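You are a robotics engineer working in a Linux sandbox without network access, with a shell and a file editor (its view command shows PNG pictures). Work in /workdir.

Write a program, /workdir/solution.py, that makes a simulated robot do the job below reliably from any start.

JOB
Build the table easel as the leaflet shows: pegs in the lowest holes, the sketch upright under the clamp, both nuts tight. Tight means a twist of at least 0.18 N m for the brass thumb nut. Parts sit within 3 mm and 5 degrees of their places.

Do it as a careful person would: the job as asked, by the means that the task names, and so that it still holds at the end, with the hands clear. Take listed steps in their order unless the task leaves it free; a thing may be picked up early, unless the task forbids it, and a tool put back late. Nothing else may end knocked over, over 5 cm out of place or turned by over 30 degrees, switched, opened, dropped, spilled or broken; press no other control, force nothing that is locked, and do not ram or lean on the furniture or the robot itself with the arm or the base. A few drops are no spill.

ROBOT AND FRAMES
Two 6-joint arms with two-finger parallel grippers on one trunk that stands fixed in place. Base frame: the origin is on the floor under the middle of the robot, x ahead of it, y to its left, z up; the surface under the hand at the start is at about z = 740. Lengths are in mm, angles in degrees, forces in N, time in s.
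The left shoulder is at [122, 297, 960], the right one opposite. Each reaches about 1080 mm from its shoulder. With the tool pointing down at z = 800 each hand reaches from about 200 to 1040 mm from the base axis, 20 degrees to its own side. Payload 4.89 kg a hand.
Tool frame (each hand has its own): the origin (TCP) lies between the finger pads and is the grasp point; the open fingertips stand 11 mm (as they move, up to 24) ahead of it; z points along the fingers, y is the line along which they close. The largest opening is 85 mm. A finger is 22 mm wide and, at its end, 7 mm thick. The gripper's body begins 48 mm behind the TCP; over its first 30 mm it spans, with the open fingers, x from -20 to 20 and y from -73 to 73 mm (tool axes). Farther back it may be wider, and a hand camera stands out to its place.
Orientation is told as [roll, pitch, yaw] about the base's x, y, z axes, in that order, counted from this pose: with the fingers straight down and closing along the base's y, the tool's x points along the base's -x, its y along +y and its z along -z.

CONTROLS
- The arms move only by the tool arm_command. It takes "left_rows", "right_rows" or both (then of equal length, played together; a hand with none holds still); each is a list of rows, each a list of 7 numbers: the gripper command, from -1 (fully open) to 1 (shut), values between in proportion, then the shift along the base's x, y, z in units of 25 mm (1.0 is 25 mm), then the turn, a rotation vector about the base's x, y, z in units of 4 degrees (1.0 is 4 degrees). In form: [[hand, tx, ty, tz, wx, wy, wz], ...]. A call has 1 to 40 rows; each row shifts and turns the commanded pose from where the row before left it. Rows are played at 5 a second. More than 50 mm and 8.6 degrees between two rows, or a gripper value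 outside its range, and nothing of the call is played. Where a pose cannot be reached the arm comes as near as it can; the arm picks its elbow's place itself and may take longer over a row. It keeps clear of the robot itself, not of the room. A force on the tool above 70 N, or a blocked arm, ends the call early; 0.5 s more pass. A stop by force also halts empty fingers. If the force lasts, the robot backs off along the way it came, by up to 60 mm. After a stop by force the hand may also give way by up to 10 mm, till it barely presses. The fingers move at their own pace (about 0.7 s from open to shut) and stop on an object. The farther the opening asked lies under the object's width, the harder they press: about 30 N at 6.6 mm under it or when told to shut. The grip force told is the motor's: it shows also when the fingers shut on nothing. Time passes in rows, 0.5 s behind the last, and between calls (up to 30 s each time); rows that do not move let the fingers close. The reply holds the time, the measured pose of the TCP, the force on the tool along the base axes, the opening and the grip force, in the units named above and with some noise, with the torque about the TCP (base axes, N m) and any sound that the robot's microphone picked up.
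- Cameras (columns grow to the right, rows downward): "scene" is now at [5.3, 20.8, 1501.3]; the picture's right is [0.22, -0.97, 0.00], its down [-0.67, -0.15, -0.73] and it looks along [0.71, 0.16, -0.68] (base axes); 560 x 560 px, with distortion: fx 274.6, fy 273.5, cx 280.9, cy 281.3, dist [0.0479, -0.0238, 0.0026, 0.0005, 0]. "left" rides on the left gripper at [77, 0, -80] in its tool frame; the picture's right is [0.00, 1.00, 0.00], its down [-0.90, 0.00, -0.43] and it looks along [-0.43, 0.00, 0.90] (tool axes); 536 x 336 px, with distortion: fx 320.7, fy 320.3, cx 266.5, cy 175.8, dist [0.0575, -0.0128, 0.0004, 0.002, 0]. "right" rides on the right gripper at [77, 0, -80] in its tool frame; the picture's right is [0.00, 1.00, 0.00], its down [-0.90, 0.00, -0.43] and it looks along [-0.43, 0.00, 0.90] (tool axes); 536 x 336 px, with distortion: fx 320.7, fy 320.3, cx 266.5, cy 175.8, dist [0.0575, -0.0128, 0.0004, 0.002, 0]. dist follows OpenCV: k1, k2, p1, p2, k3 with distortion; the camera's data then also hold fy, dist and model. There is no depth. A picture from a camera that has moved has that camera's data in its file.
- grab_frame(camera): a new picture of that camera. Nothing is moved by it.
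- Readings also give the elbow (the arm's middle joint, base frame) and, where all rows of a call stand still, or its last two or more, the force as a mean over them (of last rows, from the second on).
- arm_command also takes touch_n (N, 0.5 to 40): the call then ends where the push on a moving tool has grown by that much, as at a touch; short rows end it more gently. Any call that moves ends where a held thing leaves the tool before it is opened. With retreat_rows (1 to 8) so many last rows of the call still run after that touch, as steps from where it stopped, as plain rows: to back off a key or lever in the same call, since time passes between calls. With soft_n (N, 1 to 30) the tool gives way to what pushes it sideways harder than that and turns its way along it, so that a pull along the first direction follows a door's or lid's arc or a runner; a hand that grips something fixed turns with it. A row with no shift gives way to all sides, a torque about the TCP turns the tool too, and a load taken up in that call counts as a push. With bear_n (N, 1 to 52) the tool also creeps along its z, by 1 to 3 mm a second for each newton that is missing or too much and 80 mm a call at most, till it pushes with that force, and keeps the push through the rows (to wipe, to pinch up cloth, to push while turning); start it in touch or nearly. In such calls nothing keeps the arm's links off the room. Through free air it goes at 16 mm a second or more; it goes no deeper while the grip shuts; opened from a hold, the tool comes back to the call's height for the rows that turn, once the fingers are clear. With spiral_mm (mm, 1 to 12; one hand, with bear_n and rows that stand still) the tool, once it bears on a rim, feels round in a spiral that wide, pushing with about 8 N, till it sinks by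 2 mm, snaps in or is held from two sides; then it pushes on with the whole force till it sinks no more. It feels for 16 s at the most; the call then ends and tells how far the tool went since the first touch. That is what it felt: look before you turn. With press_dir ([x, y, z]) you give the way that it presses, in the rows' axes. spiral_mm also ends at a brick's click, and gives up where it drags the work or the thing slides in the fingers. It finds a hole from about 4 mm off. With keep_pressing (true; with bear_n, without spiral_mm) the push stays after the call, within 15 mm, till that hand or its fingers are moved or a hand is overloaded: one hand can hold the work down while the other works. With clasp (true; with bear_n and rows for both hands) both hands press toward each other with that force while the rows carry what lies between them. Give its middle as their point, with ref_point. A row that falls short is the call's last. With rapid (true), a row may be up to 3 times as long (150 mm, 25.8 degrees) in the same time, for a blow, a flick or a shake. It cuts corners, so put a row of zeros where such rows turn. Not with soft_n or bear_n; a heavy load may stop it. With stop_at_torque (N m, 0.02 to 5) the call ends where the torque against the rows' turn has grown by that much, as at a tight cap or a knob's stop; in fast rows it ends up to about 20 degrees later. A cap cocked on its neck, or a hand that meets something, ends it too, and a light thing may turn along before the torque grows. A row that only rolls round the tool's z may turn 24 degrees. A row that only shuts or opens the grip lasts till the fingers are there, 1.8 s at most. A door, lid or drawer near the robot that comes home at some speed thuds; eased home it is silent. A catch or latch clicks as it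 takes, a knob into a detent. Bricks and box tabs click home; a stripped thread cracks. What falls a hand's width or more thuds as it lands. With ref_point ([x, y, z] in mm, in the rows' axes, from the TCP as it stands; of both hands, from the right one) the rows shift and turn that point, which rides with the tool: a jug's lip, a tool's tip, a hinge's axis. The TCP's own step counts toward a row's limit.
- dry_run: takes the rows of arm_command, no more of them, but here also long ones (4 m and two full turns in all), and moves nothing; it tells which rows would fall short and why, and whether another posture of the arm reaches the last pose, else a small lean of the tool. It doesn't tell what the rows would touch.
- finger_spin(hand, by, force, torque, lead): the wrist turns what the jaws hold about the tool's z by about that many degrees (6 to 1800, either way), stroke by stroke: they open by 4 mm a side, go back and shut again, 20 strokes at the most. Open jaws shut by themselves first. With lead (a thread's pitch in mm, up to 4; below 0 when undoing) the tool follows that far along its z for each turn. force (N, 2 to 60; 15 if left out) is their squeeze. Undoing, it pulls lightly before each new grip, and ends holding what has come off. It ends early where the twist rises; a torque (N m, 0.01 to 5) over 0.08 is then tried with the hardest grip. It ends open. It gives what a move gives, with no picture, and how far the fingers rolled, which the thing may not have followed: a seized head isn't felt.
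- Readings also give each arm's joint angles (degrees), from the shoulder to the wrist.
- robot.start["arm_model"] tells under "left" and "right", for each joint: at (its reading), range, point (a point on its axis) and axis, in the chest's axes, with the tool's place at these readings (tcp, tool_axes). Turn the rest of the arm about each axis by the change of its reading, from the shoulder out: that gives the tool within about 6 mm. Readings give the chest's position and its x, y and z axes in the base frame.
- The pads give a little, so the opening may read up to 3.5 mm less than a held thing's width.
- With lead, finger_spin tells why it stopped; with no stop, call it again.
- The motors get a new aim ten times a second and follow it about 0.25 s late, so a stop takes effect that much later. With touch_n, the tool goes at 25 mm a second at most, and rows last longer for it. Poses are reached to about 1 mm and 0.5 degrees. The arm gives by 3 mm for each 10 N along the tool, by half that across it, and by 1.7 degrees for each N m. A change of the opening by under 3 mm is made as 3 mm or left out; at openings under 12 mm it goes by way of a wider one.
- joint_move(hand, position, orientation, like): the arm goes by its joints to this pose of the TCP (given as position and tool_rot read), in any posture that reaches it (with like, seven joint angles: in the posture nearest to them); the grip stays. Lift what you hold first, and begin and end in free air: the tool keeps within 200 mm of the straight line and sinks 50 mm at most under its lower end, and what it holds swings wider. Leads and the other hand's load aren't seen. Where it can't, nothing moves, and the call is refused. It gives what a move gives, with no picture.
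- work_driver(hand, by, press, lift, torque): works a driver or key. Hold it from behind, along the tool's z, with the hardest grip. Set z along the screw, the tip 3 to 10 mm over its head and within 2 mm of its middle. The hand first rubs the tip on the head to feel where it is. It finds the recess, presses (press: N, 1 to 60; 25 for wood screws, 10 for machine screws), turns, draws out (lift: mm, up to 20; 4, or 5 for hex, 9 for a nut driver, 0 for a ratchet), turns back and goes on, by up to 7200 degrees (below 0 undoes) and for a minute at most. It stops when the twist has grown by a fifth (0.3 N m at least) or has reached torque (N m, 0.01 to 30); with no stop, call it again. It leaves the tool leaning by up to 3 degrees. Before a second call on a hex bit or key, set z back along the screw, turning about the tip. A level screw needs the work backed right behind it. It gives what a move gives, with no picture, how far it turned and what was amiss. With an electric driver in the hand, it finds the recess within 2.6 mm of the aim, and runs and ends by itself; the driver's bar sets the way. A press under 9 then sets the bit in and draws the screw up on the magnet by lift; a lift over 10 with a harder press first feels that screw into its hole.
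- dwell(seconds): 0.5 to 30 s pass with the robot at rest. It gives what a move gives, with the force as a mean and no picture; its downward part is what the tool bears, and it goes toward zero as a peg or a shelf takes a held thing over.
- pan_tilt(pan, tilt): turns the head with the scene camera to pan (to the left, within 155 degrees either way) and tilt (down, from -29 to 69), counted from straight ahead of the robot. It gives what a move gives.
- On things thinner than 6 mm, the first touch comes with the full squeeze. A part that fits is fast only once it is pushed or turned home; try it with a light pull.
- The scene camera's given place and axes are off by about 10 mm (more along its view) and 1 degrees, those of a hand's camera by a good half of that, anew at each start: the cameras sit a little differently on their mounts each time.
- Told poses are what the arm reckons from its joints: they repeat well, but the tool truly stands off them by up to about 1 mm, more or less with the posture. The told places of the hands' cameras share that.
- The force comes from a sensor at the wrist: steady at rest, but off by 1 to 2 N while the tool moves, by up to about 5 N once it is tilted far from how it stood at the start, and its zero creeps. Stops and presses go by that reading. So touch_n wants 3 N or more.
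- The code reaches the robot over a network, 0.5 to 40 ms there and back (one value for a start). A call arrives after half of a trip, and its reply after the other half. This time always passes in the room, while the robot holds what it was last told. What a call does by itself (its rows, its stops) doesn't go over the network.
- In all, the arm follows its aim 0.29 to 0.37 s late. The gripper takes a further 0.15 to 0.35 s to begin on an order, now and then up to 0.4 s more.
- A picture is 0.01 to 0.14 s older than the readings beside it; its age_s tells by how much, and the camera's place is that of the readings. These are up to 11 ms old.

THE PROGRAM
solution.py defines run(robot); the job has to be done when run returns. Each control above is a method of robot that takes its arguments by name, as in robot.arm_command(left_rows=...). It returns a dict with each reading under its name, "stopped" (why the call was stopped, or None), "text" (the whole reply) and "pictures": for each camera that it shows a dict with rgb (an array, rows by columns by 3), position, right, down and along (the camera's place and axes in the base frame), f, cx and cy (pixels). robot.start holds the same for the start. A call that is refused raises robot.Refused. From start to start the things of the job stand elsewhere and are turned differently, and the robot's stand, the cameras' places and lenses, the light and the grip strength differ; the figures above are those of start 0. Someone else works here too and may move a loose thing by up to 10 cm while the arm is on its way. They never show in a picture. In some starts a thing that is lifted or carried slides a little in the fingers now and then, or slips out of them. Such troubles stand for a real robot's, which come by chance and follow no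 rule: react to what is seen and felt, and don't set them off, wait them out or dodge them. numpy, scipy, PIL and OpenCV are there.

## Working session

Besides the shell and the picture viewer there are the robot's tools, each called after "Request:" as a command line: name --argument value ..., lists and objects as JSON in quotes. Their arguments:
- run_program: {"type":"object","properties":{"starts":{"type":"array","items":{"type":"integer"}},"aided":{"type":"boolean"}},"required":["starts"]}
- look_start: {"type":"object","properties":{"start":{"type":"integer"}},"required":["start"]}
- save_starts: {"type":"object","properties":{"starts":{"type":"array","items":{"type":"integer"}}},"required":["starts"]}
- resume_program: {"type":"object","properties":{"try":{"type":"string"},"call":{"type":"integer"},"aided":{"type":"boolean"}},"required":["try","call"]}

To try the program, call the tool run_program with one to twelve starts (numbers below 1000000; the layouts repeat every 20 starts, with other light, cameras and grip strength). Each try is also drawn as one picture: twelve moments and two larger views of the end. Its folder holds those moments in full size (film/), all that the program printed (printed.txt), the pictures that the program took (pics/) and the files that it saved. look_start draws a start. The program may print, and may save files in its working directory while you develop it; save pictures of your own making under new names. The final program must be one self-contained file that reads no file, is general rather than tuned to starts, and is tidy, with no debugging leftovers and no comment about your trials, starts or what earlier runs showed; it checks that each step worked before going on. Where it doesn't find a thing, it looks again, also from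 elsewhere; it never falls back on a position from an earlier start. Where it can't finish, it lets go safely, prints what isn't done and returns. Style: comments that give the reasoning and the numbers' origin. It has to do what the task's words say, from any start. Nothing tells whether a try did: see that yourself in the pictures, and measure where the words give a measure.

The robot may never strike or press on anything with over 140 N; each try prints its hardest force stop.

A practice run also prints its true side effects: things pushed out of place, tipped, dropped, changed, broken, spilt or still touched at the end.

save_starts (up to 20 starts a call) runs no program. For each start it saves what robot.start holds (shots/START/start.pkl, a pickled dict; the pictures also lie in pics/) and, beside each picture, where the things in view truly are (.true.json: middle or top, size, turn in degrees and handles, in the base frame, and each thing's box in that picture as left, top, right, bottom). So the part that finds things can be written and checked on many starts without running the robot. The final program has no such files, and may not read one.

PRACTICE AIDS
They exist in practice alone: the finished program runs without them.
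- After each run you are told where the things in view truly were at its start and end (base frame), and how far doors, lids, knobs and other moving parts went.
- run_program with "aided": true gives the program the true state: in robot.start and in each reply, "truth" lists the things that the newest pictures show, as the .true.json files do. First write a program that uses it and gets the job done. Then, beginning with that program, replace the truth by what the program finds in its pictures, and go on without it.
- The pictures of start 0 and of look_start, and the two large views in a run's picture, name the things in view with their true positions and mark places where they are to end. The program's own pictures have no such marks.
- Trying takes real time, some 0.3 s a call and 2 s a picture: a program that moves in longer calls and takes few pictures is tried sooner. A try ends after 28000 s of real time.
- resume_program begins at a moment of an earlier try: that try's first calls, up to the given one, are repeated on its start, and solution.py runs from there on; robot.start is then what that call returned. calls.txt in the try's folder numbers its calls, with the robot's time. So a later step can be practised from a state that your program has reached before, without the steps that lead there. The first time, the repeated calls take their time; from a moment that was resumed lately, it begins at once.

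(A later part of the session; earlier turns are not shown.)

```bash
cd /workdir; grep -A4 'take clamp' runs/034_start66/log.txt | cut -c1-170; awk '$1>785 && $1<812' runs/034_start66/log.txt | grep -v arrived | cut -c1-170 | head -24; for f in runs/0{2[5-9],3[0-4]}_*/log.txt; do awk -v f=$f '/ take (clamp|rail|ledge)/{k=$3; c=$8} /  shut/{ if(k!="") print substr(f,6,12),k,c,$0; k=""}' $f; done | grep -v 'ledge [0-4]' | awk '{print $1,$2,$3,$4, $0}' | sed 's/.*\] \([0-9.]*\) \([0-9.]*\) \[.*/& => \1/' | awk '{print $1,$2,$3,$NF}' | tr '\n' ';'
```

```text
 768.6 take clamp left merit -4.0 cost 4.0 opening 72
 773.2   arrived 1.03 0.22
 776.7   arrived 1.25 0.20
 776.7 sight clamp [-0.16  0.41  0.36  0.   -0.    0.07] 0.98
 779.6   down [ 0.02  0.31  0.32 -0.1  -0.31  0.02] [ 0.2 -0.1 -0.2] None 
--
 958.1 take clamp left merit -4.0 cost 4.0 opening 72
 968.8   arrived 1.31 0.42
 972.3   arrived 1.23 0.15
 972.3 sight clamp [-0.12  0.09  0.09  0.    0.   -0.03] 0.98
 975.4   down [ 0.21  0.19  0.08  0.1  -0.05  0.36] [0.1 0.5 0.3] None 
--
1106.3 take clamp left merit -4.0 cost 4.0 opening 72
1116.5   arrived 1.64 0.22
1120.0   arrived 1.34 0.30
1120.0 sight clamp [-0.05  0.25 -0.36  0.    0.   -0.06] 0.98
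1123.1   down [ 0.26  0.55 -0.22 -0.2   0.08  0.16] [-0.5  0.3  0.7] None 
--
1238.4 take clamp left merit -3.7 cost 0.0 opening 72
1249.5   arrived 1.86 0.00
1253.0   arrived 1.54 0.17
1253.0 sight clamp [-0.23  0.48 -0.38  0.    0.   -0.07] 0.97
1256.1   down [ 0.44  0.66  0.21 -0.1   0.   -0.04] [-0.4  0.   1. ] None 
--
1371.5 take clamp left merit -4.0 cost 4.0 opening 72
1383.0   arrived 1.46 0.10
1386.5   arrived 1.59 0.51
1386.5 sight clamp [-0.02  0.26 -0.26  0.    0.   -0.01] 0.98
1389.5   down [ 0.37 -0.21  0.24  0.3  -0.08 -0.12] [-0.4 -0.2  0.4] None 
--
1500.3 take clamp left merit -4.0 cost 4.0 opening 72
1509.4   arrived 2.20 0.10
1512.9   arrived 1.06 0.11
1512.9 sight clamp [-0.25  0.14 -0.56  0.    0.   -0.09] 0.98
1515.8   down [-0.   -0.31  0.26 -0.1   0.12 -0.13] [-0.6 -0.3  0.4] None 
 789.8   in hand [-0.18  0.36 -0.11  0.   -0.01 -0.08] 0.58
 789.8   loose [-0.23 -1.11  0.88] 0.60 0.59
 789.8   easel [0.14 0.52 0.28 0.   0.   0.12] 0.76
 789.8   mate [-0.04  0.06  0.    0.02  0.01  0.  ] 0.44 top [ 0.   -0.01 -0.  ]
 789.8   mate [-0.1  -0.07  0.28 -0.06  0.03 -0.  ] 0.76 top [0.03 0.14 0.28]
 792.6   in hand [-0.2   0.37 -0.12  0.   -0.01 -0.07] 0.58
 792.6   loose [-0.24 -0.83  0.57] 0.60 0.60
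 792.6   mate [-0.75  0.43  0.07  0.27  0.18  0.02] 0.81 top [-0.06 -0.58  0.07]
 792.6   mate [-0.09 -0.08  0.26 -0.05  0.03 -0.  ] 0.77 top [0.05 0.26 0.54]
 800.0      [-0.17 -0.32 50.98 -0.11  0.1   0.01] [0. 0. 0.] [0. 0. 0.] 51.30
 800.8      [ 0.72 -0.   48.5  -0.01  0.1   0.01] [ 0.2  -0.57  0.3 ] [0.08 0.   0.  ] 51.30
 801.6      [ 0.82 -0.2  46.33 -0.01  0.1   0.01] [ 0.   -0.22  0.06] [ 0.02 -0.01 -0.  ] 51.30
 802.5      [ 0.57  0.11 42.92 -0.11  0.2   0.03] [ 0.   -0.76  0.26] [ 0.11 -0.01 -0.04] 51.30
 803.8      [ 0.8  -0.21 31.35 -0.11  0.1   0.01] [-0.2  -0.49 -0.09] [ 0.08 -0.05  0.01] 51.30
 805.0      [ 0.89 -0.61 22.01 -0.01  0.1   0.01] [ 0.   -0.41  0.02] [ 0.07 -0.01  0.02] 51.30
 805.9      [ 0.84  0.15 18.89 -0.11  0.2   0.03] [0.1  0.26 0.25] [-0.05  0.02  0.  ] 51.30
 806.7      [ 1.08 -0.55 16.42 -0.01  0.1   0.01] [ 0.   -0.23  0.16] [0.05 0.01 0.  ] 51.30
 807.6      [ 0.77 -0.04 14.28 -0.01  0.1   0.01] [-0.4  -0.73  0.06] [ 0.14 -0.05 -0.02] 51.30
 808.6      [ 0.97 -0.49  9.63  0.19  0.1   0.01] [-0.29 -0.31  5.34] [ 0.14 -0.04  0.  ] 51.30
 809.5      [ 0.76 -0.38  8.41  1.09  0.09  0.11] [-0.49 -0.19  6.28] [ 0.13 -0.04 -0.01] 51.30
 809.5   stuck 0 0 8.41
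026_start42/ clamp 0.0 49.90;026_start42/ rail 0.0 24.00;026_start47/ clamp 0.0 50.00;026_start47/ rail 0.0 24.00;026_start48/ clamp 0.0 50.10;026_start48/ rail 2.2 24.00;028_start50/ clamp 0.0 50.00;028_start50/ rail 0.0 23.90;028_start51/ clamp 0.0 50.00;028_start51/ rail 0.0 24.00;028_start56/ clamp 2.2 50.00;028_start56/ rail 0.0 24.00;028_start57/ clamp 0.0 50.00;028_start57/ rail 0.0 24.00;028_start58/ clamp 0.0 50.00;028_start58/ rail 0.0 24.10;028_start64/ clamp 0.0 50.00;028_start64/ rail 0.0 0.00;028_start64/ rail 0.0 24.00;030_start25/ rail 0.0 24.20;030_start29/ clamp 0.0 50.10;030_start31/ rail 2.2 24.00;034_start66/ clamp 4.0 51.30;034_start66/ clamp 4.0 51.30;034_start66/ clamp 4.0 51.30;034_start66/ clamp 0.0 50.10;034_start66/ clamp 4.0 51.30;034_start66/ clamp 4.0 51.30;034_start67/ clamp 0.0 50.00;034_start67/ rail 0.0 24.00;034_start67/ rail 0.0 24.00;034_start68/ clamp 0.0 50.00;034_start68/ rail 2.2 24.00;034_start68/ rail 2.2 24.00;
```

```bash
cd /workdir; for f in runs/0{2[5-9],3[0-4]}_*/log.txt; do awk '/ take /{k=$3} /  shut/{ s=$0; sub(/^[^]]*\] */,"",s); split(s,a," "); print k,a[1]}' $f; done | sort | uniq -c | awk '{printf "%s %s x%s; ",$2,$3,$1}'; echo; echo; grep -v 'arrived\|found\|seat \|  mate\|      \[' runs/034_start65/log.txt | awk '$1>280' | cut -c1-140 | head -50
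```

```text
base 37.80 x1; base 37.90 x4; base 38.00 x7; base 38.10 x15; canvas 15.60 x5; canvas 15.90 x3; canvas 16.00 x5; canvas 16.10 x1; clamp 49.90 x1; clamp 50.00 x9; clamp 50.10 x3; clamp 51.30 x5; cup 46.00 x2; cup 46.10 x1; cup 46.20 x1; cup 46.30 x1; cup 46.40 x7; cup 46.50 x2; cup 46.60 x1; cup 46.80 x2; cup 46.90 x1; cup 47.10 x1; cup 47.20 x5; ledge 49.90 x1; ledge 50.00 x12; ledge 50.10 x3; nut 26.00 x1; nut 26.40 x1; nut 26.70 x5; nut 26.80 x17; nut 26.90 x16; peg 13.50 x2; peg 13.60 x16; peg 13.70 x10; peg 13.90 x12; peg 14.00 x20; peg 14.10 x7; rail 0.00 x1; rail 23.90 x1; rail 24.00 x12; rail 24.10 x1; rail 24.20 x1; upright 21.80 x3; upright 21.90 x18; upright 22.00 x26; upright 22.10 x7; washer 0.00 x11; washer 19.00 x1; washer 19.10 x2; washer 19.20 x4; washer 19.50 x1; washer 19.60 x4; washer 19.70 x6; washer 19.90 x5; washer 20.00 x10; washer 20.10 x1; washer 20.30 x2; washer 20.70 x3; washer 20.80 x3; washer 20.90 x2; washer 8.10 x1; 

 291.2   result [-0.22  0.4   1.07  0.46  0.28 -0.01] 0.90 [np.float64(0.9), np.float64(0.91), np.float64(0.33)]
 291.2 == checkpoint 5
 291.2 take peg left merit -4.3 cost 0.0 opening 35
 296.1 sight peg [ 0.    0.89 -0.16  0.   -0.   -0.  ] 0.90
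 299.1   down [ 0.65  0.4  -0.09  0.4   0.1  -0.  ] [-0.3  0.2  0.4] None 
 300.9   shut [ 0.65  0.4  -0.09  0.4   0.1  -0.  ] 14.00 28.00 [-0.12  0.    0.6 ]
 305.5 FORCED peg 4 [624.5 -74.1 856.5]
 305.5 TROUBLE forced drop of the peg 
 362.1   hunt peg 0.70 [ 560.79 -305.77  762.9 ] 5
 362.1     close 0.90 [ 560.78 -305.27  761.97] tilt 0.00
 387.4   hunt peg 0.70 [813.09 327.46 745.6 ] 5
 387.4     close 0.23 [823.21 339.5  765.97] tilt 90.00
 406.8   hunt peg 0.58 [829.58 212.61 745.6 ] 4
 406.8     close 0.24 [838.63 205.98 761.09] tilt 84.09
 423.5   hunt peg 0.50 [639.64 276.04 745.6 ] 1
 423.5 == checkpoint 105
 423.5 take peg left merit -3.5 cost 0.0 opening 35
 428.7 sight peg [ 0.8  -0.27  0.17 -0.    0.   -0.  ] 0.82
 431.7   down [ 1.15  0.11  0.04  0.06 -0.   -0.09] [0.3 0.4 0.4] None 
 433.5   shut [ 1.15  0.11  0.04  0.06 -0.   -0.09] 14.00 28.30 [0.22 0.33 0.71]
 438.9   guard every row is in reach
 446.6   brace -60 15 -55 30 0 180
 450.3   braced [-0.25 -1.14 -0.13] [-7.47 -5.42 34.38]
 450.3   in hand [ 0.05 -0.06  0.02 -0.01  0.    0.  ] 0.60
 450.3   loose [-1.21  1.12  0.08] 0.74 0.71
 450.3   easel [-0.45  0.67  0.03 -0.    0.    0.14] 0.84
 452.7   in hand [ 0.26 -0.09  0.04 -0.01  0.    0.  ] 0.57
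 452.7   loose [-1.01  1.05 -0.05] 0.71 0.69
 464.0   in hand [ 1.34 -0.    0.1  -0.   -0.    0.  ] 0.40
 464.0   loose [ 5.94 -1.57  0.22] 0.67 0.64
 464.0   SLID
 464.0   easel [ 0.6  -0.84  0.36  0.    0.    0.04] 0.46
 464.0   depth -2.55
 468.2   result [ 0.02  0.01  0.59 -0.02  0.05 -0.  ] 0.78 [np.float64(0.78), np.float64(0.79), np.float64(0.45)]
 474.2 == checkpoint 6
 474.2 TROUBLE no hand can bring a peg to its place 
 542.9   hunt peg 0.67 [815.28 326.82 745.6 ] 5
 542.9     close 0.22 [823.71 337.46 766.63] tilt 90.00
 560.9   hunt peg 0.56 [670.2  305.82 745.6 ] 3
 560.9     close 0.34 [670.29 320.94 765.28] tilt 90.00
 573.7   hunt peg 0.55 [634.28 264.86 745.6 ] 1
 573.7 == checkpoint 106
 573.7 TROUBLE no hand can bring a peg to its place 
 655.3   hunt peg 0.65 [557.18 254.21 745.6 ] 5
 655.3     close 0.28 [570.93 256.28 763.53] tilt 90.00
 675.7   hunt peg 0.63 [613.24 276.27 745.6 ] 3
 675.7     close 0.34 [627.74 276.5  765.15] tilt 90.00
 693.1   hunt peg 0.40 [696.6  380.55 762.9 ] 5
 693.1     close 0.25 [696.78 368.52 764.26] tilt 90.00
 711.7   hunt peg 0.40 [852.51 208.38 765.6 ] 4
```

```bash
cd /workdir; grep -v 'arrived\|found\|seat \|  mate\|      \[' runs/034_start67/log.txt | awk '$1>830' | cut -c1-140 | head -40; cat dev/t_st.py; ls runs/034_start6[57]/state*
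```

```text
 882.0   hunt nut 0.85 [ 604.83 -347.66  765.72] 5
 882.0     close 0.91 [ 604.64 -347.48  766.25] tilt 0.00
 903.8   hunt nut 0.82 [ 608.58 -437.31  745.72] 5
 903.8     close 0.85 [ 608.81 -437.17  746.35] tilt 180.00
 903.8 == checkpoint 113
 903.8 take nut right merit -1.3 cost 0.0 opening 48
 912.0 sight nut [-0.46 -0.13  0.34  0.   -0.   -0.  ] 0.94
 915.2   down [ 0.48 -0.49 -0.44 -0.2  -0.    0.06] [0.5 0.  0.6] None 
 917.0   shut [ 0.48 -0.49 -0.34 -0.2  -0.    0.06] 26.40 24.90 [0.2  0.05 0.66]
 925.5   in hand [-0.42  0.    0.01 -0.    0.   -0.  ] 0.93
 925.5   easel [-0.29  1.56 -0.42  0.   -0.    0.14] 0.76
 927.3   in hand [-0.4   0.01  0.   -0.    0.    0.  ] 0.93
 929.3   in hand [-0.43  0.   -0.02 -0.    0.    0.  ] 0.90
1001.6    # right ['fingers rolled: 900.0', 'strokes: 6'] [ 2.8 -0.2  8.5] 26.40
1001.6     spin 1800 4.79 40.40 [1.03 0.14 0.36] [ 0.03  0.15 -0.02]
1065.6    # right ['fingers rolled: 900.0', 'strokes: 6'] [1.03 0.14 0.36] 40.40
1065.6     spin 1800 2.40 39.20 [1.16 0.33 0.42] [0.01 0.14 0.  ]
1112.0    # right ['fingers rolled: 361.0', 'strokes: 5', 'stopped: the twist at the wrist rose to the torque asked for'] [1.16 0.33 0.42] 3
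1112.0     spin 1800 1.42 39.20 [0.58 0.26 0.23] [0.01 0.12 0.  ]
1114.6   result [ 0.72 -0.47  1.37  0.13  0.02  0.  ] 0.90 [np.float64(0.9), np.float64(0.9), np.float64(0.24)]
1114.6 == checkpoint 14
1114.6 TROUBLE no hand can bring a nut to its place 
1177.9   hunt nut 0.87 [ 609.03 -437.35  745.72] 5
1177.9     close 0.87 [ 608.58 -437.14  746.25] tilt 180.00
1177.9 == checkpoint 114
1177.9 TROUBLE no hand can bring a nut to its place 
1246.8   hunt nut 0.84 [ 608.66 -437.11  745.72] 5
1246.8     close 0.84 [ 608.81 -437.08  746.25] tilt 180.00
1246.8 == checkpoint 214
1246.8 TROUBLE no hand can bring a nut to its place 
1311.2   hunt nut 0.82 [ 608.76 -437.15  745.72] 5
1311.2     close 0.85 [ 608.69 -436.98  746.37] tilt 180.00
1311.2 == checkpoint 314
1311.2 TROUBLE no hand can bring a nut to its place 
1375.9   hunt nut 0.85 [ 608.94 -437.5   745.72] 5
1375.9     close 0.85 [ 608.77 -437.07  746.3 ] tilt 180.00
1375.9 == checkpoint 414
1375.9 TROUBLE no hand can bring a nut to its place 
1444.0   hunt nut 0.83 [ 608.71 -437.11  745.72] 5
1444.0     close 0.83 [ 608.75 -437.05  746.21] tilt 180.00
from offline import *
g=load('x_dev.py'); globals().update(g); g['log']=lambda *a:print(*[('%.2f'%x if isinstance(x,float) else x) for x in a]); g['extra']=lambda a:''
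def state(run,n):
    W=Job(FakeRobot(0)); DEV['W']=W; restore(W,pickle.load(open(f'/workdir/runs/{run}/state_{n:02d}.pkl','rb')))
    for a in W.arms: a.pose=a.aim=a.rest
    return W
runs/034_start65/state_00.pkl
runs/034_start65/state_01.pkl
runs/034_start65/state_02.pkl
runs/034_start65/state_03.pkl
runs/034_start65/state_04.pkl
runs/034_start65/state_05.pkl
runs/034_start65/state_06.pkl
runs/034_start65/state_100.pkl
runs/034_start65/state_105.pkl
runs/034_start65/state_106.pkl
runs/034_start65/state_206.pkl
runs/034_start65/state_306.pkl
runs/034_start65/state_406.pkl
runs/034_start65/state_506.pkl
runs/034_start67/state_00.pkl
runs/034_start67/state_01.pkl
runs/034_start67/state_02.pkl
runs/034_start67/state_03.pkl
runs/034_start67/state_04.pkl
runs/034_start67/state_05.pkl
runs/034_start67/state_06.pkl
runs/034_start67/state_07.pkl
runs/034_start67/state_08.pkl
runs/034_start67/state_09.pkl
runs/034_start67/state_10.pkl
runs/034_start67/state_105.pkl
runs/034_start67/state_11.pkl
runs/034_start67/state_110.pkl
runs/034_start67/state_111.pkl
runs/034_start67/state_113.pkl
runs/034_start67/state_114.pkl
runs/034_start67/state_12.pkl
runs/034_start67/state_13.pkl
runs/034_start67/state_14.pkl
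runs/034_start67/state_214.pkl
runs/034_start67/state_314.pkl
runs/034_start67/state_414.pkl
runs/034_start67/state_514.pkl
```

```bash
cd /workdir/dev; cat t_hunt.py | head -40; cat > t_plan65.py <<'E'
from vw import *
import sys
from mont import mont
def survey_views(run,t0,t1):
    W=None;views=[]
    for p in sorted(glob.glob(f'/workdir/runs/{run}/v*.pkl')):
        d=pickle.load(open(p,'rb'))
        if t0<d['time']<t1:
            w,a,v=load(None,p); views.append(v); W=w
    return W,views
if __name__=='__main__':
    W,views=survey_views('034_start65',475,528)
    print(len(views),[(t.kind,t.pose[:3,3].round()) for t in W.things])
    pal=np.array([[120,120,40],[230,230,230],[120,190,230],[30,50,110],[0,200,255],[255,0,255],[0,0,0]],np.uint8)
    ims=[]
    for v in (views[0],views[4],views[9]):
        ims+=[v.rgb[:,:,::-1],pal[colours(v)]]
    mont(ims,'/workdir/m0.png',2,1.2)
E
python3 t_plan65.py
```

```text
# whole survey, offline, on the tours after forced drops; close-ups are those taken at the true places
from vw import *
import sys,time
V='-v' in sys.argv; LOG=[]
if not V: g['log']=lambda *a:LOG.append(a)
DEV['shots']=False
for s in [a for a in sys.argv[1:] if a[0]!='-']:
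    d=f'/workdir/runs/030_start{s}/'; D=pickle.load(open(d+'lies.pkl','rb')); t0=time.time(); LOG.clear()
    vs=[load(None,d+f'v{i:03d}.pkl') for i in range(D['tour'],D['tour']+D['n'])]; W=vs[-1][0]; W.tour=lambda n:[v[2] for v in vs]
    W.doubted={k for k,_,_,_ in D['lies']}; miss=[]
    def close(arm,c,scale):
        for k,t,a,b in D['lies']:
            if np.hypot(*(c-t['centre'])[:2])<14: return [load(None,d+f'v{i:03d}.pkl')[2] for i in range(a,b+1)]
        miss.append(c.round())
        if W.things[-1].kind=='block': return [load(None,d+f'v{i:03d}.pkl')[2] for k,t,a,b in D['lies'] if k=='peg' and t['centre'][2]==767 for i in range(a,b+1)]
        return []
    W.close_ups=close; DEV['W']=W; W.survey(0); line=''
    for k,t,a,b in D['lies']:
        near=[(np.abs(apply(o.pose,(o.hull().min(0)+o.hull().max(0))/2)-t['centre']).max(),np.degrees(np.arccos(np.clip(o.pose[2,2],-1,1)))) for o in W.things if o.kind==k]
        e,tilt=min(near,default=(999,0))
        if e>2.5 or min(abs(tilt-t['tilt']),abs(180-tilt-t['tilt']) if k in('washer','rail') else 99)>6: line+=' BAD %s z%d tilt%d (%.0f,%.0f)'%(k,t['centre'][2],t['tilt'],e,tilt)
    print(s,' '.join('%s%.2f'%(l[1][:2],l[2]) if l[0]=='  hunt' else '>%.2f'%l[1] for l in LOG if l[0] in('  hunt','    close')),line,'missing',[k for k in LOOKS if W.missing(k)],'elsewhere',len(miss)//2,'%.0fs'%(time.time()-t0),flush=True)
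12 [('base', array([604., 148., 739.])), ('upright', array([647., 101., 761.])), ('upright', array([603., 212., 761.])), ('leaflet', array([927., 437., 739.])), ('canvas', array([ 866., -171.,  747.])), ('holder', array([ 866., -171.,  739.])), ('block', array([ 593., -127.,  739.])), ('nut', array([ 551., -177.,  759.])), ('nut', array([ 605., -191.,  759.])), ('washer', array([588., -52., 767.])), ('washer', array([ 574., -106.,  767.])), ('ledge', array([699., 315., 739.])), ('clamp', array([849., 272., 744.])), ('rail', array([858., 477., 739.])), ('cup', array([739.,  90., 739.])), ('peg', array([622., 220., 827.])), ('peg', array([626., 298., 746.]))]
```

View /workdir/m0.png

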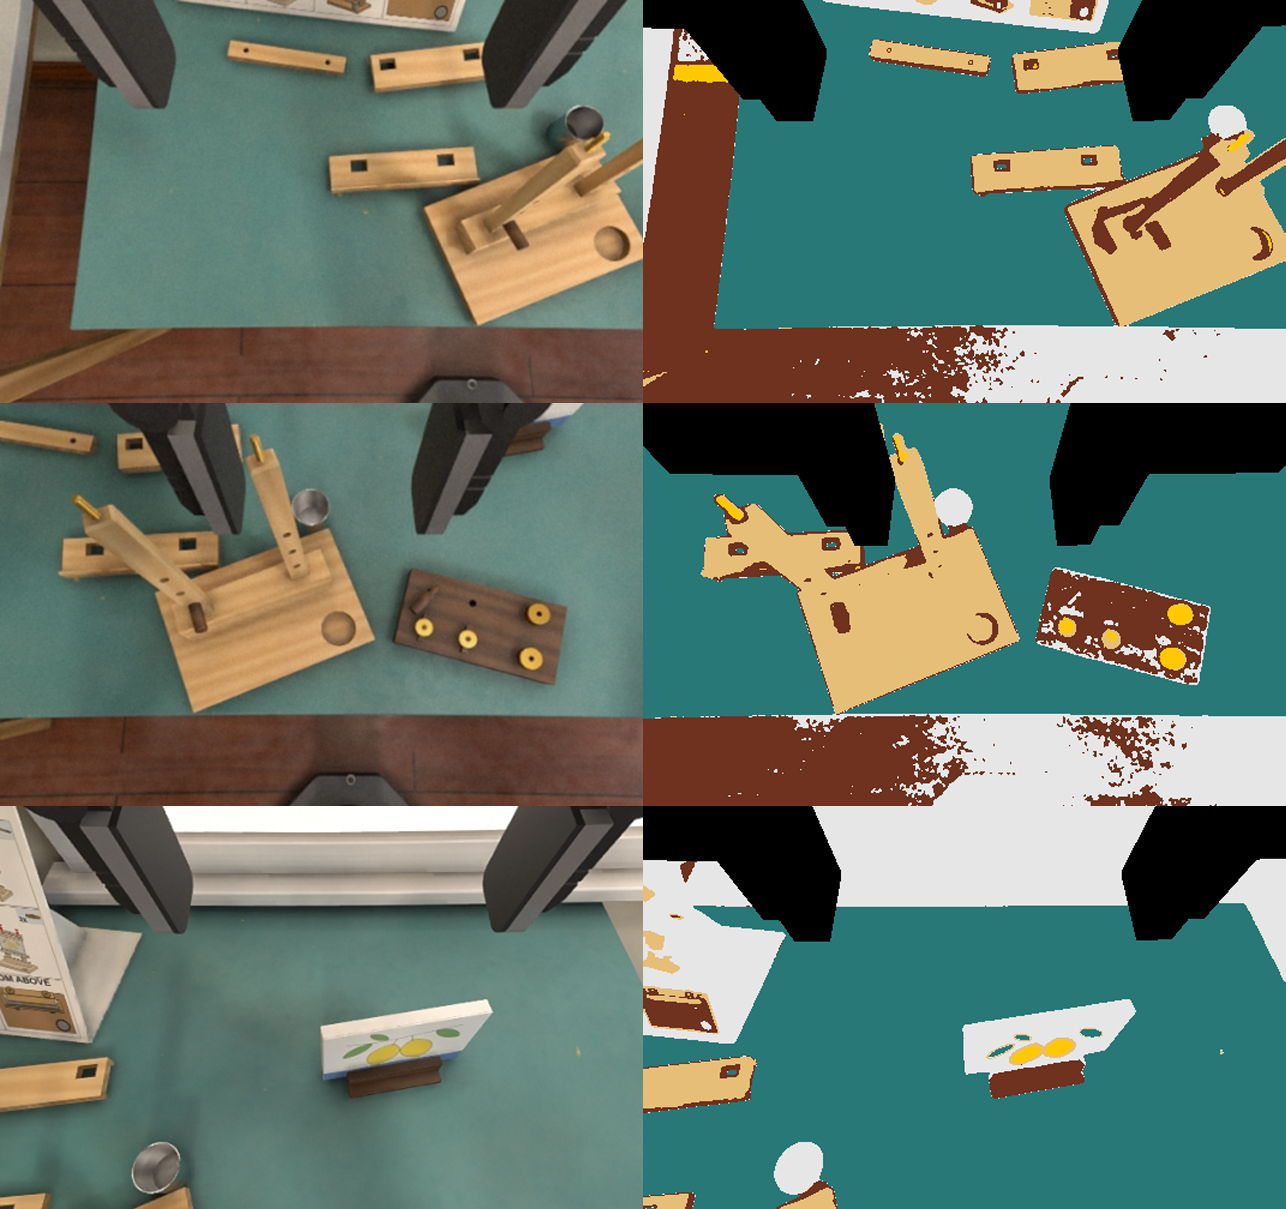

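```bash
cd /workdir/dev; cat > t_67.py <<'E'
from t_st import *
import time
W=state('034_start67',114)
print([(t.kind,t.pose[:3,3].round()) for t in W.things if t.place is None],W.base.pose[:3,3],W.table)
nut=W.loose('nut')[0]; print(nut.pose.round(2), nut.outline()[:,2].min()-W.table)
first=W.holds(nut,nut.pose); print(len(first),collections.Counter((h.arm.side,h.grip.cost,round((nut.pose@h.grip.tool)[2,2],2)) for h in first))
arm=W.arms[1]; ob=W.obstacles(arm,[nut],[W.other(arm).rest])
for gr in grips('nut')[::12]:
    T=nut.pose@gr.entry; print(gr.cost,round(T[2,2],2),W.room_along(arm,[T],ob,gr.width,close=True))
n=0
for spot in itertools.islice(W.free_spots(nut,[W.base.footprint(40)]),400):
    hs=W.holds(nut,moved(spot,(0,0,4)),first)
    if hs:
        n+=1
        if n<4: print(spot[:3,3],len(hs),len(W.holds(nut,spot)))
print(n)
E
python3 t_67.py
```

```text
[('holder', array([ 709., -314.,  738.])), ('leaflet', array([882., 246., 738.])), ('block', array([ 574., -288.,  738.])), ('cup', array([ 470., -336.,  738.])), ('nut', array([ 609., -437.,  754.]))] [605.65 -30.17 737.8 ] 738.2179799168347
[[   1.     -0.      0.    608.58]
 [  -0.     -1.     -0.   -437.14]
 [   0.      0.     -1.    753.75]
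 [   0.      0.      0.      1.  ]] 0.5270437450570853
0 Counter()
0 1.0 -inf
10 0.91 -inf
10 0.71 -52.0
10 0.71 -inf
10 -0.71 -14.0
10 -0.71 -14.0
0
```

```bash
cd /workdir; grep -v 'arrived\|found\|seat \|  mate\|      \[\|guard\|easel\|  down\|spot' runs/034_start70/log.txt | cut -c1-120 | awk '$1<1000' | head -100
```

```text
  33.9 first sight 0.94 [(array([ 1.98,  2.32,  3.11, -0.02,  0.09,  0.05]), np.float64(741.4894041246079), np.float64(0
  33.9 == checkpoint 0
  33.9 take cup right merit 0.0 cost 0.0 opening 69
  62.3 sight cup [ 1.33 -0.18  0.08  0.    0.   -0.  ] 0.64
  67.1   shut [ 0.01  0.49 -0.44  0.2  -0.1  -0.  ] 46.40 33.70 [0.08 0.39 0.08]
  71.6 FORCED cup 6 [ 600.2 -359.8  879. ]
  71.6 TROUBLE forced drop of the cup 
 128.5   hunt cup 0.67 [ 498.71 -260.22  762.42] 5
 128.5     close 0.64 [ 497.58 -258.76  764.72] tilt 87.08
 128.5 == checkpoint 100
 128.5 take peg left merit 0.0 cost 0.0 opening 35
 165.2 sight peg [ 0.29  0.53 -0.22 -0.   -0.    0.  ] 0.88
 170.1   shut [-0.6   0.74  0.01  0.4  -0.1   0.  ] 14.00 34.30 [-0.46  0.48  1.81]
 173.7 FORCED peg 3 [568.2 239.8 830.3]
 173.7 TROUBLE forced drop of the peg 
 225.7   hunt cup 0.59 [ 498.82 -259.28  762.42] 5
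 225.7     close 0.64 [ 497.83 -258.44  764.62] tilt 87.26
 248.5   hunt peg 0.80 [ 558.9  -217.79  764.68] 5
 248.5     close 0.78 [ 557.64 -217.7   765.42] tilt 0.00
 273.0   hunt peg 0.64 [560.86 277.25 747.38] 5
 273.0     close 0.73 [560.42 278.59 749.11] tilt 90.00
 273.0 == checkpoint 200
 273.0 take base right merit -5.5 cost 2.2 opening 60
 311.0 sight base [ 0.73  0.59  0.49  0.    0.   -0.01] 0.98
 315.7   shut [ 0.17 -0.12  0.61  0.01 -0.18 -0.01] 37.80 33.90 [0.1  0.11 0.04]
 320.8   in hand [-0.11  0.41  0.03 -0.04  0.03 -0.02] 0.89
 324.9    # right ['stopped in row 18 (right hand): TOUCH'] [-0.2  0.4 -7.5] 37.80
 324.9   set down [-0.72 -0.49  0.62] [-0.5 -0.5 -6. ] stopped in row 18 (right hand): the force on the tool changed by 
 328.1 == checkpoint 1
 345.4 measure left 5 0.95 [ 1.19 -0.31  4.65 -0.15  0.2  -0.01] [604.69  29.1  739.11] -69.54
 363.2 measure right 5 0.97 [ 2.06  2.5  -1.73 -0.46  0.51  0.12] [605.23  28.61 740.01] -69.56
 363.2 == checkpoint 2
 363.2 == checkpoint 3
 363.2 take upright left merit -4.6 cost 1.0 opening 36
 376.0 sight upright [-0.65 -0.01  0.2   0.   -0.    0.1 ] 0.83
 380.7   shut [-0.43  0.12  0.25 -0.4  -0.2   0.  ] 21.80 33.80 [ 0.75  0.54 -1.99]
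 387.2   in hand [ 0.27 -0.07 -0.14 -0.   -0.02  0.11] 0.55
 387.2   loose [-0.18 -1.93  0.57] 0.64 0.63
 388.9   in hand [ 0.29 -0.09 -0.1  -0.   -0.01  0.09] 0.61
 388.9   loose [-0.12 -2.03  0.76] 0.62 0.61
 405.1   result [-0.03 -0.77  0.27  0.09  0.04  0.01] 0.90 [np.float64(0.9), np.float64(0.34), np.float64(0.39)]
 405.1 == checkpoint 4
 405.1 take upright left merit -18.9 cost 16.2 opening 36
 409.4 sight upright [-0.55  0.74  0.3   0.   -0.    0.13] 0.92
 413.9   shut [ 0.18 -0.05 -0.49 -0.32  0.15  0.24] 21.80 34.20 [-1.43  0.31  1.81]
 416.7   in hand [ 0.76 -0.04  0.4  -0.    0.    0.17] 0.95
 421.1    # left ['stopped in row 19 (left hand): TOUCH'] [-1.2 -0.2  0.5] 21.80
 421.1   set down [ 0.36 -0.37 -0.8 ] [-1.2 -0.2  1.3] stopped in row 19 (left hand): the force on the tool changed by a
 424.3 take upright left merit -0.9 cost 0.0 opening 44
 427.0 sight upright [ 0.12 -2.04  0.25 -0.   -0.    0.05] 0.80
 432.3   shut [-0.84  0.33 -0.21  0.21  0.1   0.07] 21.80 34.20 [ 0.88  0.54 -2.21]
 438.3   in hand [ 0.17  0.01  0.02  0.    0.01 -0.03] 0.74
 438.3   loose [ 0.2  -0.02  0.07] 0.74 0.74
 440.2   in hand [ 0.24 -0.   -0.07  0.   -0.01 -0.03] 0.70
 440.2   loose [ 0.03 -1.14  1.33] 0.72 0.71
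 456.4   result [ 0.39  0.44  1.04  0.65  0.09 -0.  ] 0.96 [np.float64(0.96), np.float64(0.96), np.float64(0.36)]
 456.4 == checkpoint 5
 456.4 take peg left merit -2.2 cost 0.0 opening 35
 460.5 sight peg [-0.09  0.79 -0.4  -0.    0.    0.  ] 0.76
 465.2   shut [-0.39  0.94  0.33  0.   -0.    0.  ] 13.70 33.40 [-0.15  0.13 -1.34]
 477.4   brace -60 15 -55 30 0 180
 481.0   braced [ 0.62 -0.44  1.22] [-10.15  -4.28  35.01]
 481.0   in hand [-0.71 -0.05 -0.03 -0.   -0.    0.  ] 0.61
 481.0   loose [-0.06 -1.   -0.47] 0.70 0.69
 483.4   in hand [-0.7  -0.03 -0.03 -0.   -0.    0.  ] 0.60
 483.4   loose [ 1.68 -1.81  0.18] 0.71 0.70
 493.9    # left ['the left tool went since the first touch: [5.1, 1.6, 1.1]', 'stopped in row 5 (left hand): it sank an
 493.9   spiral [ 0.91  3.28 12.21  1.27  0.22 -0.11] [-7.14 -2.32  1.29]
 498.8   in hand [-1.72  0.02 -0.12  0.   -0.   -0.  ] 0.44
 498.8   loose [-0.07 -0.87 -0.01] 0.44 0.43
 498.8   depth 1.27
 502.9   result [-0.56 -1.22  0.76 -0.18 -0.03 -0.  ] 0.73 [np.float64(0.73), np.float64(0.73), np.float64(0.36)]
 508.5 == checkpoint 6
 508.5 take peg left merit -9.9 cost 4.0 opening 35
 519.2 sight peg [-0.53 -1.51  0.03 -0.   -0.    0.39] 0.86
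 523.8   shut [-0.11 -0.58  0.27  0.24 -0.1   0.05] 13.70 33.90 [ 0.28  0.55 -1.75]
 535.2   in hand [ 0.2   0.23  0.    0.    0.   -0.06] 0.60
 535.2   loose [ 1.12  2.96 -0.19] 0.79 0.72
 539.2    # left ['stopped in row 16 (left hand): TOUCH'] [-2.2  1.8  4.1] 13.70
 539.2   set down [0.02 0.15 1.86] [-1.3  2.1  4.4] stopped in row 16 (left hand): the force on the tool changed by as m
 542.4 take peg right merit -18.8 cost 4.0 opening 35
 553.7 sight peg [ 1.01 -1.61  0.13  0.   -0.   -0.32] 0.75
 558.4   shut [ 0.36  0.26  0.18 -0.03  0.1   0.11] 13.70 34.40 [ 1.41  0.15 -0.02]
 572.1   brace 69 45 -55 42 180 180
 575.7   braced [-0.25  1.62 -0.33] [-5.05  2.39 33.13]
 575.7   in hand [ 0.18 -0.08  0.   -0.    0.    0.02] 0.60
 575.7   loose [2.81 6.25 0.08] 0.66 0.51
 578.1   in hand [ 0.38 -0.11  0.   -0.    0.    0.03] 0.54
 578.1   loose [2.78 6.09 0.05] 0.71 0.56
 601.7    # right ['the right tool went since the first touch: [1.8, 0.8, -0.5]'] [-11.9  -5.4   2.2] 13.70
 601.7   spiral [ 0.5   0.88 12.7   0.06 -0.25  2.97] [-7.07 -2.5   1.34]
 607.3   in hand [ 0.  0. -0.  0.  0.  0.] 0.00
 607.3   loose [-10.55  -0.61  -0.06] 0.25 0.20
 607.3 TROUBLE the peg is not seen in the fingers 
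 622.5   in hand [ 3.85 -0.01 -0.04 -0.   -0.    0.  ] 0.00
 622.5   loose [12.    0.34  0.01] 0.19 0.12
 629.6    # right ['stopped in row 32 (right hand): TOUCH'] [ 0.9 -0.4 -1.2] 13.70
 629.6   set down [ 0.28 -0.03  0.36] [ 1.1 -0.7 -0.2] stopped in row 32 (right hand): the force on the tool changed by 
 695.4   hunt cup 0.62 [ 498.01 -259.97  761.14] 5
 695.4     close 0.70 [ 497.6  -258.84  762.45] tilt 88.25
```

```bash
cd /workdir; awk '$1>578 && $1<608' runs/034_start70/log.txt | cut -c1-150; cd dev; cat > t_70.py <<'E'
from t_hand import *
ims=[]
for tm in (535.2,578.1,607.3,622.5):
    W,arm,v=load(None,find('034_start70',tm))
    ims.append(zoom(v,[arm.load],apply(arm.pose,(0,0,25)),half=80,s=3)[::-1,::-1].copy())
mont(ims,'/workdir/m0.png',4,1,flip=False,gain=1.5)
E
python3 t_70.py
```

```text
 578.1   in hand [ 0.38 -0.11  0.   -0.    0.    0.03] 0.54
 578.1   loose [2.78 6.09 0.05] 0.71 0.56
 578.1   mate [-1.06  0.6   1.24 -0.56  0.57  0.01] 0.49 top [1.84 1.63 1.01]
 582.5      [-0.27 -0.33 18.03 -0.07  0.1   0.04] [0. 0. 0.] [0. 0. 0.] 13.70
 583.3      [-0.08 -0.11 15.64 -0.07  0.1   0.04] [ 0.19 -0.03 -0.29] [ 0.02  0.   -0.01] 13.70
 584.1      [-0.07 -0.03 15.24 -0.08 -0.11 -0.03] [ 0.09 -0.78  5.53] [0.06 0.05 0.02] 13.70
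 584.9      [ 0.38 -0.02 14.87 -0.02 -0.32 -0.04] [-1.24 -0.62 13.51] [0.09 0.02 0.02] 13.70
 601.7    # right ['the right tool went since the first touch: [1.8, 0.8, -0.5]'] [-11.9  -5.4   2.2] 13.70
 601.7   spiral [ 0.5   0.88 12.7   0.06 -0.25  2.97] [-7.07 -2.5   1.34]
 601.7      [ 0.5   0.88 12.7   0.06 -0.25  2.97] [ 0.09 -0.08  7.62] [ 0.07 -0.01  0.06] 13.70
 602.5      [ 0.69  0.67 12.48 -0.01 -0.55  2.53] [-1.52 -0.91 14.19] [0.12 0.   0.06] 13.70
 603.3      [ 1.26  0.71 11.66  0.48 -0.53  2.44] [-0.43 -0.89 17.18] [ 0.11 -0.15  0.02] 13.70
 604.1      [ 1.57  0.69  9.54  0.9  -1.29  2.41] [ 0.47 -0.59 17.81] [ 0.12 -0.03  0.04] 13.70
 604.9      [ 1.59  1.14  4.95  1.43 -1.28  2.87] [ 0.18 -0.11 17.15] [ 0.09 -0.01  0.03] 13.70
 605.7      [ 1.51  0.89  0.99  1.51 -1.28  2.93] [-1.1   0.32 18.35] [0.08 0.   0.03] 13.70
 606.5      [ 2.16  0.84 -1.63  1.51 -1.28  2.93] [ 0.6   0.39 14.96] [ 0.05 -0.04  0.02] 13.70
 607.3      [ 2.02  0.98 -5.26  1.4  -1.2   2.91] [-0.01 -1.17 14.58] [0.14 0.01 0.09] 13.70
 607.3   in hand [ 0.  0. -0.  0.  0.  0.] 0.00
 607.3   loose [-10.55  -0.61  -0.06] 0.25 0.20
 607.3 TROUBLE the peg is not seen in the fingers 
```

View /workdir/m0.png

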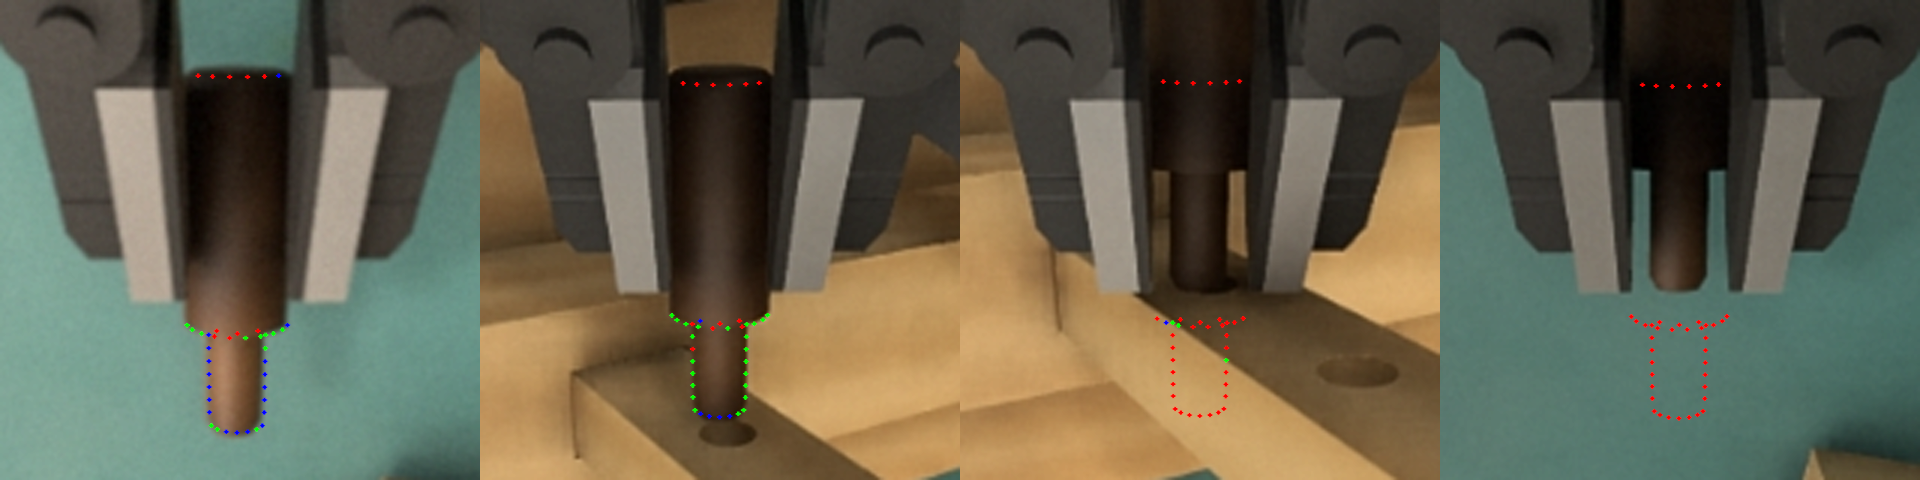

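```bash
cd /workdir; python3 - <<'E'
import glob,re
for f in sorted(glob.glob('runs/02[6-8]_*/log.txt')+glob.glob('runs/034_*/log.txt')):
    cur=None
    for l in open(f):
        if ' take ' in l or 'checkpoint' in l or 'TROUBLE' in l:
            if cur and cur[2]: print(f[5:16].replace('start',''),cur[0],cur[1],' '.join(cur[2]), 'TROUBLE' if 'TROUBLE' in l else '')
            cur=[l.split()[7],'',[]] if 'take peg' in l else None
        elif cur:
            v=[x.split() for x in re.findall(r'\[([^\]]*)\]',l)]
            if '  shut' in l: cur[1]='sq'+l.split(']')[1].split()[1][:2]
            elif re.match(r' *[0-9.]+ +\[',l):
                if float(v[1][2])>2: cur[2].append('%.0f:%.0f'%(float(v[0][2]),float(v[1][2])))
            elif '  spiral' in l: cur[2].append('SP(%.1f,%.1f)'%(float(v[0][0]),float(v[0][1])))
            elif '  result' in l: cur[2].append('=%.1f'%float(v[0][2]))
E
```

```text
026_40 0.0 sq39 14:3 12:3 10:5 5:7 TROUBLE
026_42 0.0 sq25 13:3 12:5 10:6 2:7 -1:8 -1:13 -1:18 -6:16 =-0.4 
026_42 0.0 sq26 14:6 11:5 3:9 1:8 0:14 -1:18 -5:14 =0.4 
026_46 0.0 sq40 14:4 12:4 11:7 1:8 0:13 0:19 -2:23 -8:10 =0.2 
026_47 0.0 sq38 17:3 15:4 13:6 11:9 9:10 1:11 1:16 0:21 -6:8 =0.0 
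026_47 0.0 sq38 17:3 17:8 17:13 13:4 11:4 9:6 1:6 1:12 0:17 -1:21 -3:21 -4:23 -9:20 =0.0 
026_48 0.0 sq33 17:3 17:9 16:14 15:3 13:4 11:5 9:5 1:6 1:11 0:17 -0:24 -1:28 -3:29 =0.1 
026_48 0.0 sq34 17:5 17:12 17:9 17:6 17:15 17:9 17:6 17:15 17:3 17:9 17:2 17:9 17:14 TROUBLE
026_48 0.0 sq34 17:4 17:9 15:2 14:6 12:10 11:11 2:14 1:19 0:24 -0:28 =-0.4 
028_49 3.0 sq42 14:4 13:8 12:10 10:15 10:24 7:28 12:28 12:28 12:28 =1.3 
028_50 0.0 sq26 15:4 13:7 12:8 9:9 5:9 2:12 2:17 0:21 -3:21 -6:16 =0.1 
028_50 0.0 sq26 14:4 13:6 10:8 7:9 3:10 1:10 0:15 -1:17 =0.2 
028_51 0.0 sq24 13:2 11:3 10:5 6:5 2:5 -0:9 -1:14 =-0.6 
028_51 0.0 sq24 14:3 12:3 10:6 7:6 3:6 2:13 0:14 -0:18 =0.2 
028_56 0.0 sq28 14:2 12:3 10:5 6:6 2:6 0:7 -0:15 =-0.2 
028_56 0.0 sq28 14:2 13:6 11:8 8:12 4:12 1:12 -0:16 -2:18 =-0.4 
028_57 0.0 sq33 14:4 12:5 11:6 7:8 6:16 0:13 -0:18 -1:23 =0.1 
028_57 0.0 sq33 11:3 9:4 5:5 2:5 0:9 0:15 =-1.0 
028_58 0.0 sq39 15:4 13:7 12:9 10:11 7:12 3:12 2:17 1:23 =1.0 
028_58 0.0 sq39 18:6 17:13 SP(1.0,3.3) 11:8 9:8 6:10 2:10 1:16 =-0.3 
028_61 0.0 sq28 15:3 13:7 11:8 9:9 6:11 5:20 1:20 -6:6 =-0.6 
028_64 0.0 sq20 17:4 14:3 13:5 10:6 10:15 3:8 2:14 -1:12 -4:10 2:10 2:17 0:22 -1:24 =1.2 
028_64 3.0 sq21 14:3 13:7 10:7 8:12 4:13 1:15 -2:16 -5:15 4:15 -2:8 -3:16 -3:23 3:23 -2:15 -2:21 -2:29 3:29 =3.1 
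034_65 0.0 sq28 12:3 10:4 6:5 3:6 -1:6 -1:12 =0.6 
034_66 0.0 sq40 14:3 13:5 11:8 8:11 4:11 0:11 -0:18 =0.9 
034_66 0.0 sq41 12:4 11:7 8:9 3:10 0:10 0:18 =0.0 
034_67 3.0 sq24 14:2 12:2 10:4 5:6 2:5 -0:7 -0:14 =0.8 
034_67 0.0 sq25 14:2 12:3 10:4 6:6 2:6 -0:5 -0:12 =0.3 
034_68 4.0 sq30 14:4 12:5 11:7 7:8 3:9 1:12 1:18 =1.0 
034_68 0.0 sq30 14:4 12:5 11:7 8:10 4:12 1:12 0:19 =0.3 
034_70 0.0 sq33 17:6 17:11 SP(0.9,3.3) 12:8 12:7 10:9 7:13 4:13 1:16 0:23 =0.8 
034_70 4.0 sq34 15:6 15:14 SP(0.5,0.9) 13:8 12:14 12:17 10:18 5:17 1:18 -2:15 -5:15 TROUBLE
034_70 4.0 sq34 15:5 14:13 SP(4.5,-0.8) 7:7 6:14 4:19 0:18 -2:18 -6:12 TROUBLE
```

```bash
cd /workdir/dev; cat > t_70b.py <<'E'
from t_hand import *
ims=[]
for run,tm in (('034_start70',481.0),('034_start70',578.1),('034_start68',493.4),('028_start58',246.5)):
    W,arm,v=load(None,find(run,tm)); v.blind[:]=False
    pads=Thing('pads',v.tool,pad_shape(v.width))
    x,tr=adjust([(v,pads.shape,())],lambda x:[inv(arm.mount)@shift(*x)],[3,3,3],(5,2.5))
    print(run,arm.side,untwist(inv(CAMERA)@arm.mount),x,share(tr))
    ims.append(zoom(v,[pads,arm.load],apply(arm.pose,(0,0,25)),half=80,s=3)[::-1,::-1].copy())
mont(ims,'/workdir/m0.png',4,1,flip=False,gain=1.5)
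E
python3 t_70b.py; grep 'first sight' /workdir/runs/034_start70/log.txt | tr -d '\n' | sed 's/np.float64//g' | cut -c1-330; grep -h 'measure' /workdir/runs/034_start70/log.txt; grep '  mate' /workdir/runs/034_start70/log.txt | cut -c1-110 | sed -n 5,12p
```

```text
034_start70 left [ 1.19 -0.31  4.65 -0.15  0.2  -0.01] [0.14 0.   0.09] 0.8695652173913043
034_start70 right [ 2.06  2.5  -1.73 -0.46  0.51  0.12] [-0.71  0.   -0.44] 0.8695652173913043
034_start68 left [-2.88 -0.08 -1.25  0.35 -0.51  0.06] [ 0.05 -0.    0.03] 0.8695652173913043
028_start58 left [-0.04 -4.63  4.91  0.04 -0.41  0.1 ] [0.21 0.   0.15] 0.8695652173913043
  33.9 first sight 0.94 [(array([ 1.98,  2.32,  3.11, -0.02,  0.09,  0.05]), (741.4894041246079), (0.9421224335822614)), (array([ 3.04,  4.38, -2.14, -0.35,  0.32,  0.18]), (740.178444979886), (0.9812852440716086))]
 345.4 measure left 5 0.95 [ 1.19 -0.31  4.65 -0.15  0.2  -0.01] [604.69  29.1  739.11] -69.54
 363.2 measure right 5 0.97 [ 2.06  2.5  -1.73 -0.46  0.51  0.12] [605.23  28.61 740.01] -69.56
 481.0   mate [ 0.04 -0.14  0.01  0.16  0.07 -0.  ] 0.90 top [ 0.31 -0.76  0.01]
 483.4   mate [-0.11  0.46  0.28 -0.06  0.    0.  ] 0.91 top [ 0.22 -0.09  0.29]
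 498.8   mate [ 0.62 -1.43  0.77  0.8  -0.66 -0.01] 0.82 top [-1.65 -4.55  1.02]
 575.7   mate [ 0.39 -0.37 -0.21  0.19  0.09 -0.01] 0.94 top [ 0.71 -1.1  -0.21]
 578.1   mate [-1.06  0.6   1.24 -0.56  0.57  0.01] 0.49 top [1.84 1.63 1.01]
 759.3   mate [ 1.01 -0.15 -0.64  0.51 -0.54 -0.03] 0.88 top [ 0.79 -0.45  0.38]
 761.7   mate [-0.81  0.91  1.14 -0.33  0.44 -0.01] 0.57 top [1.65 1.68 1.51]
```

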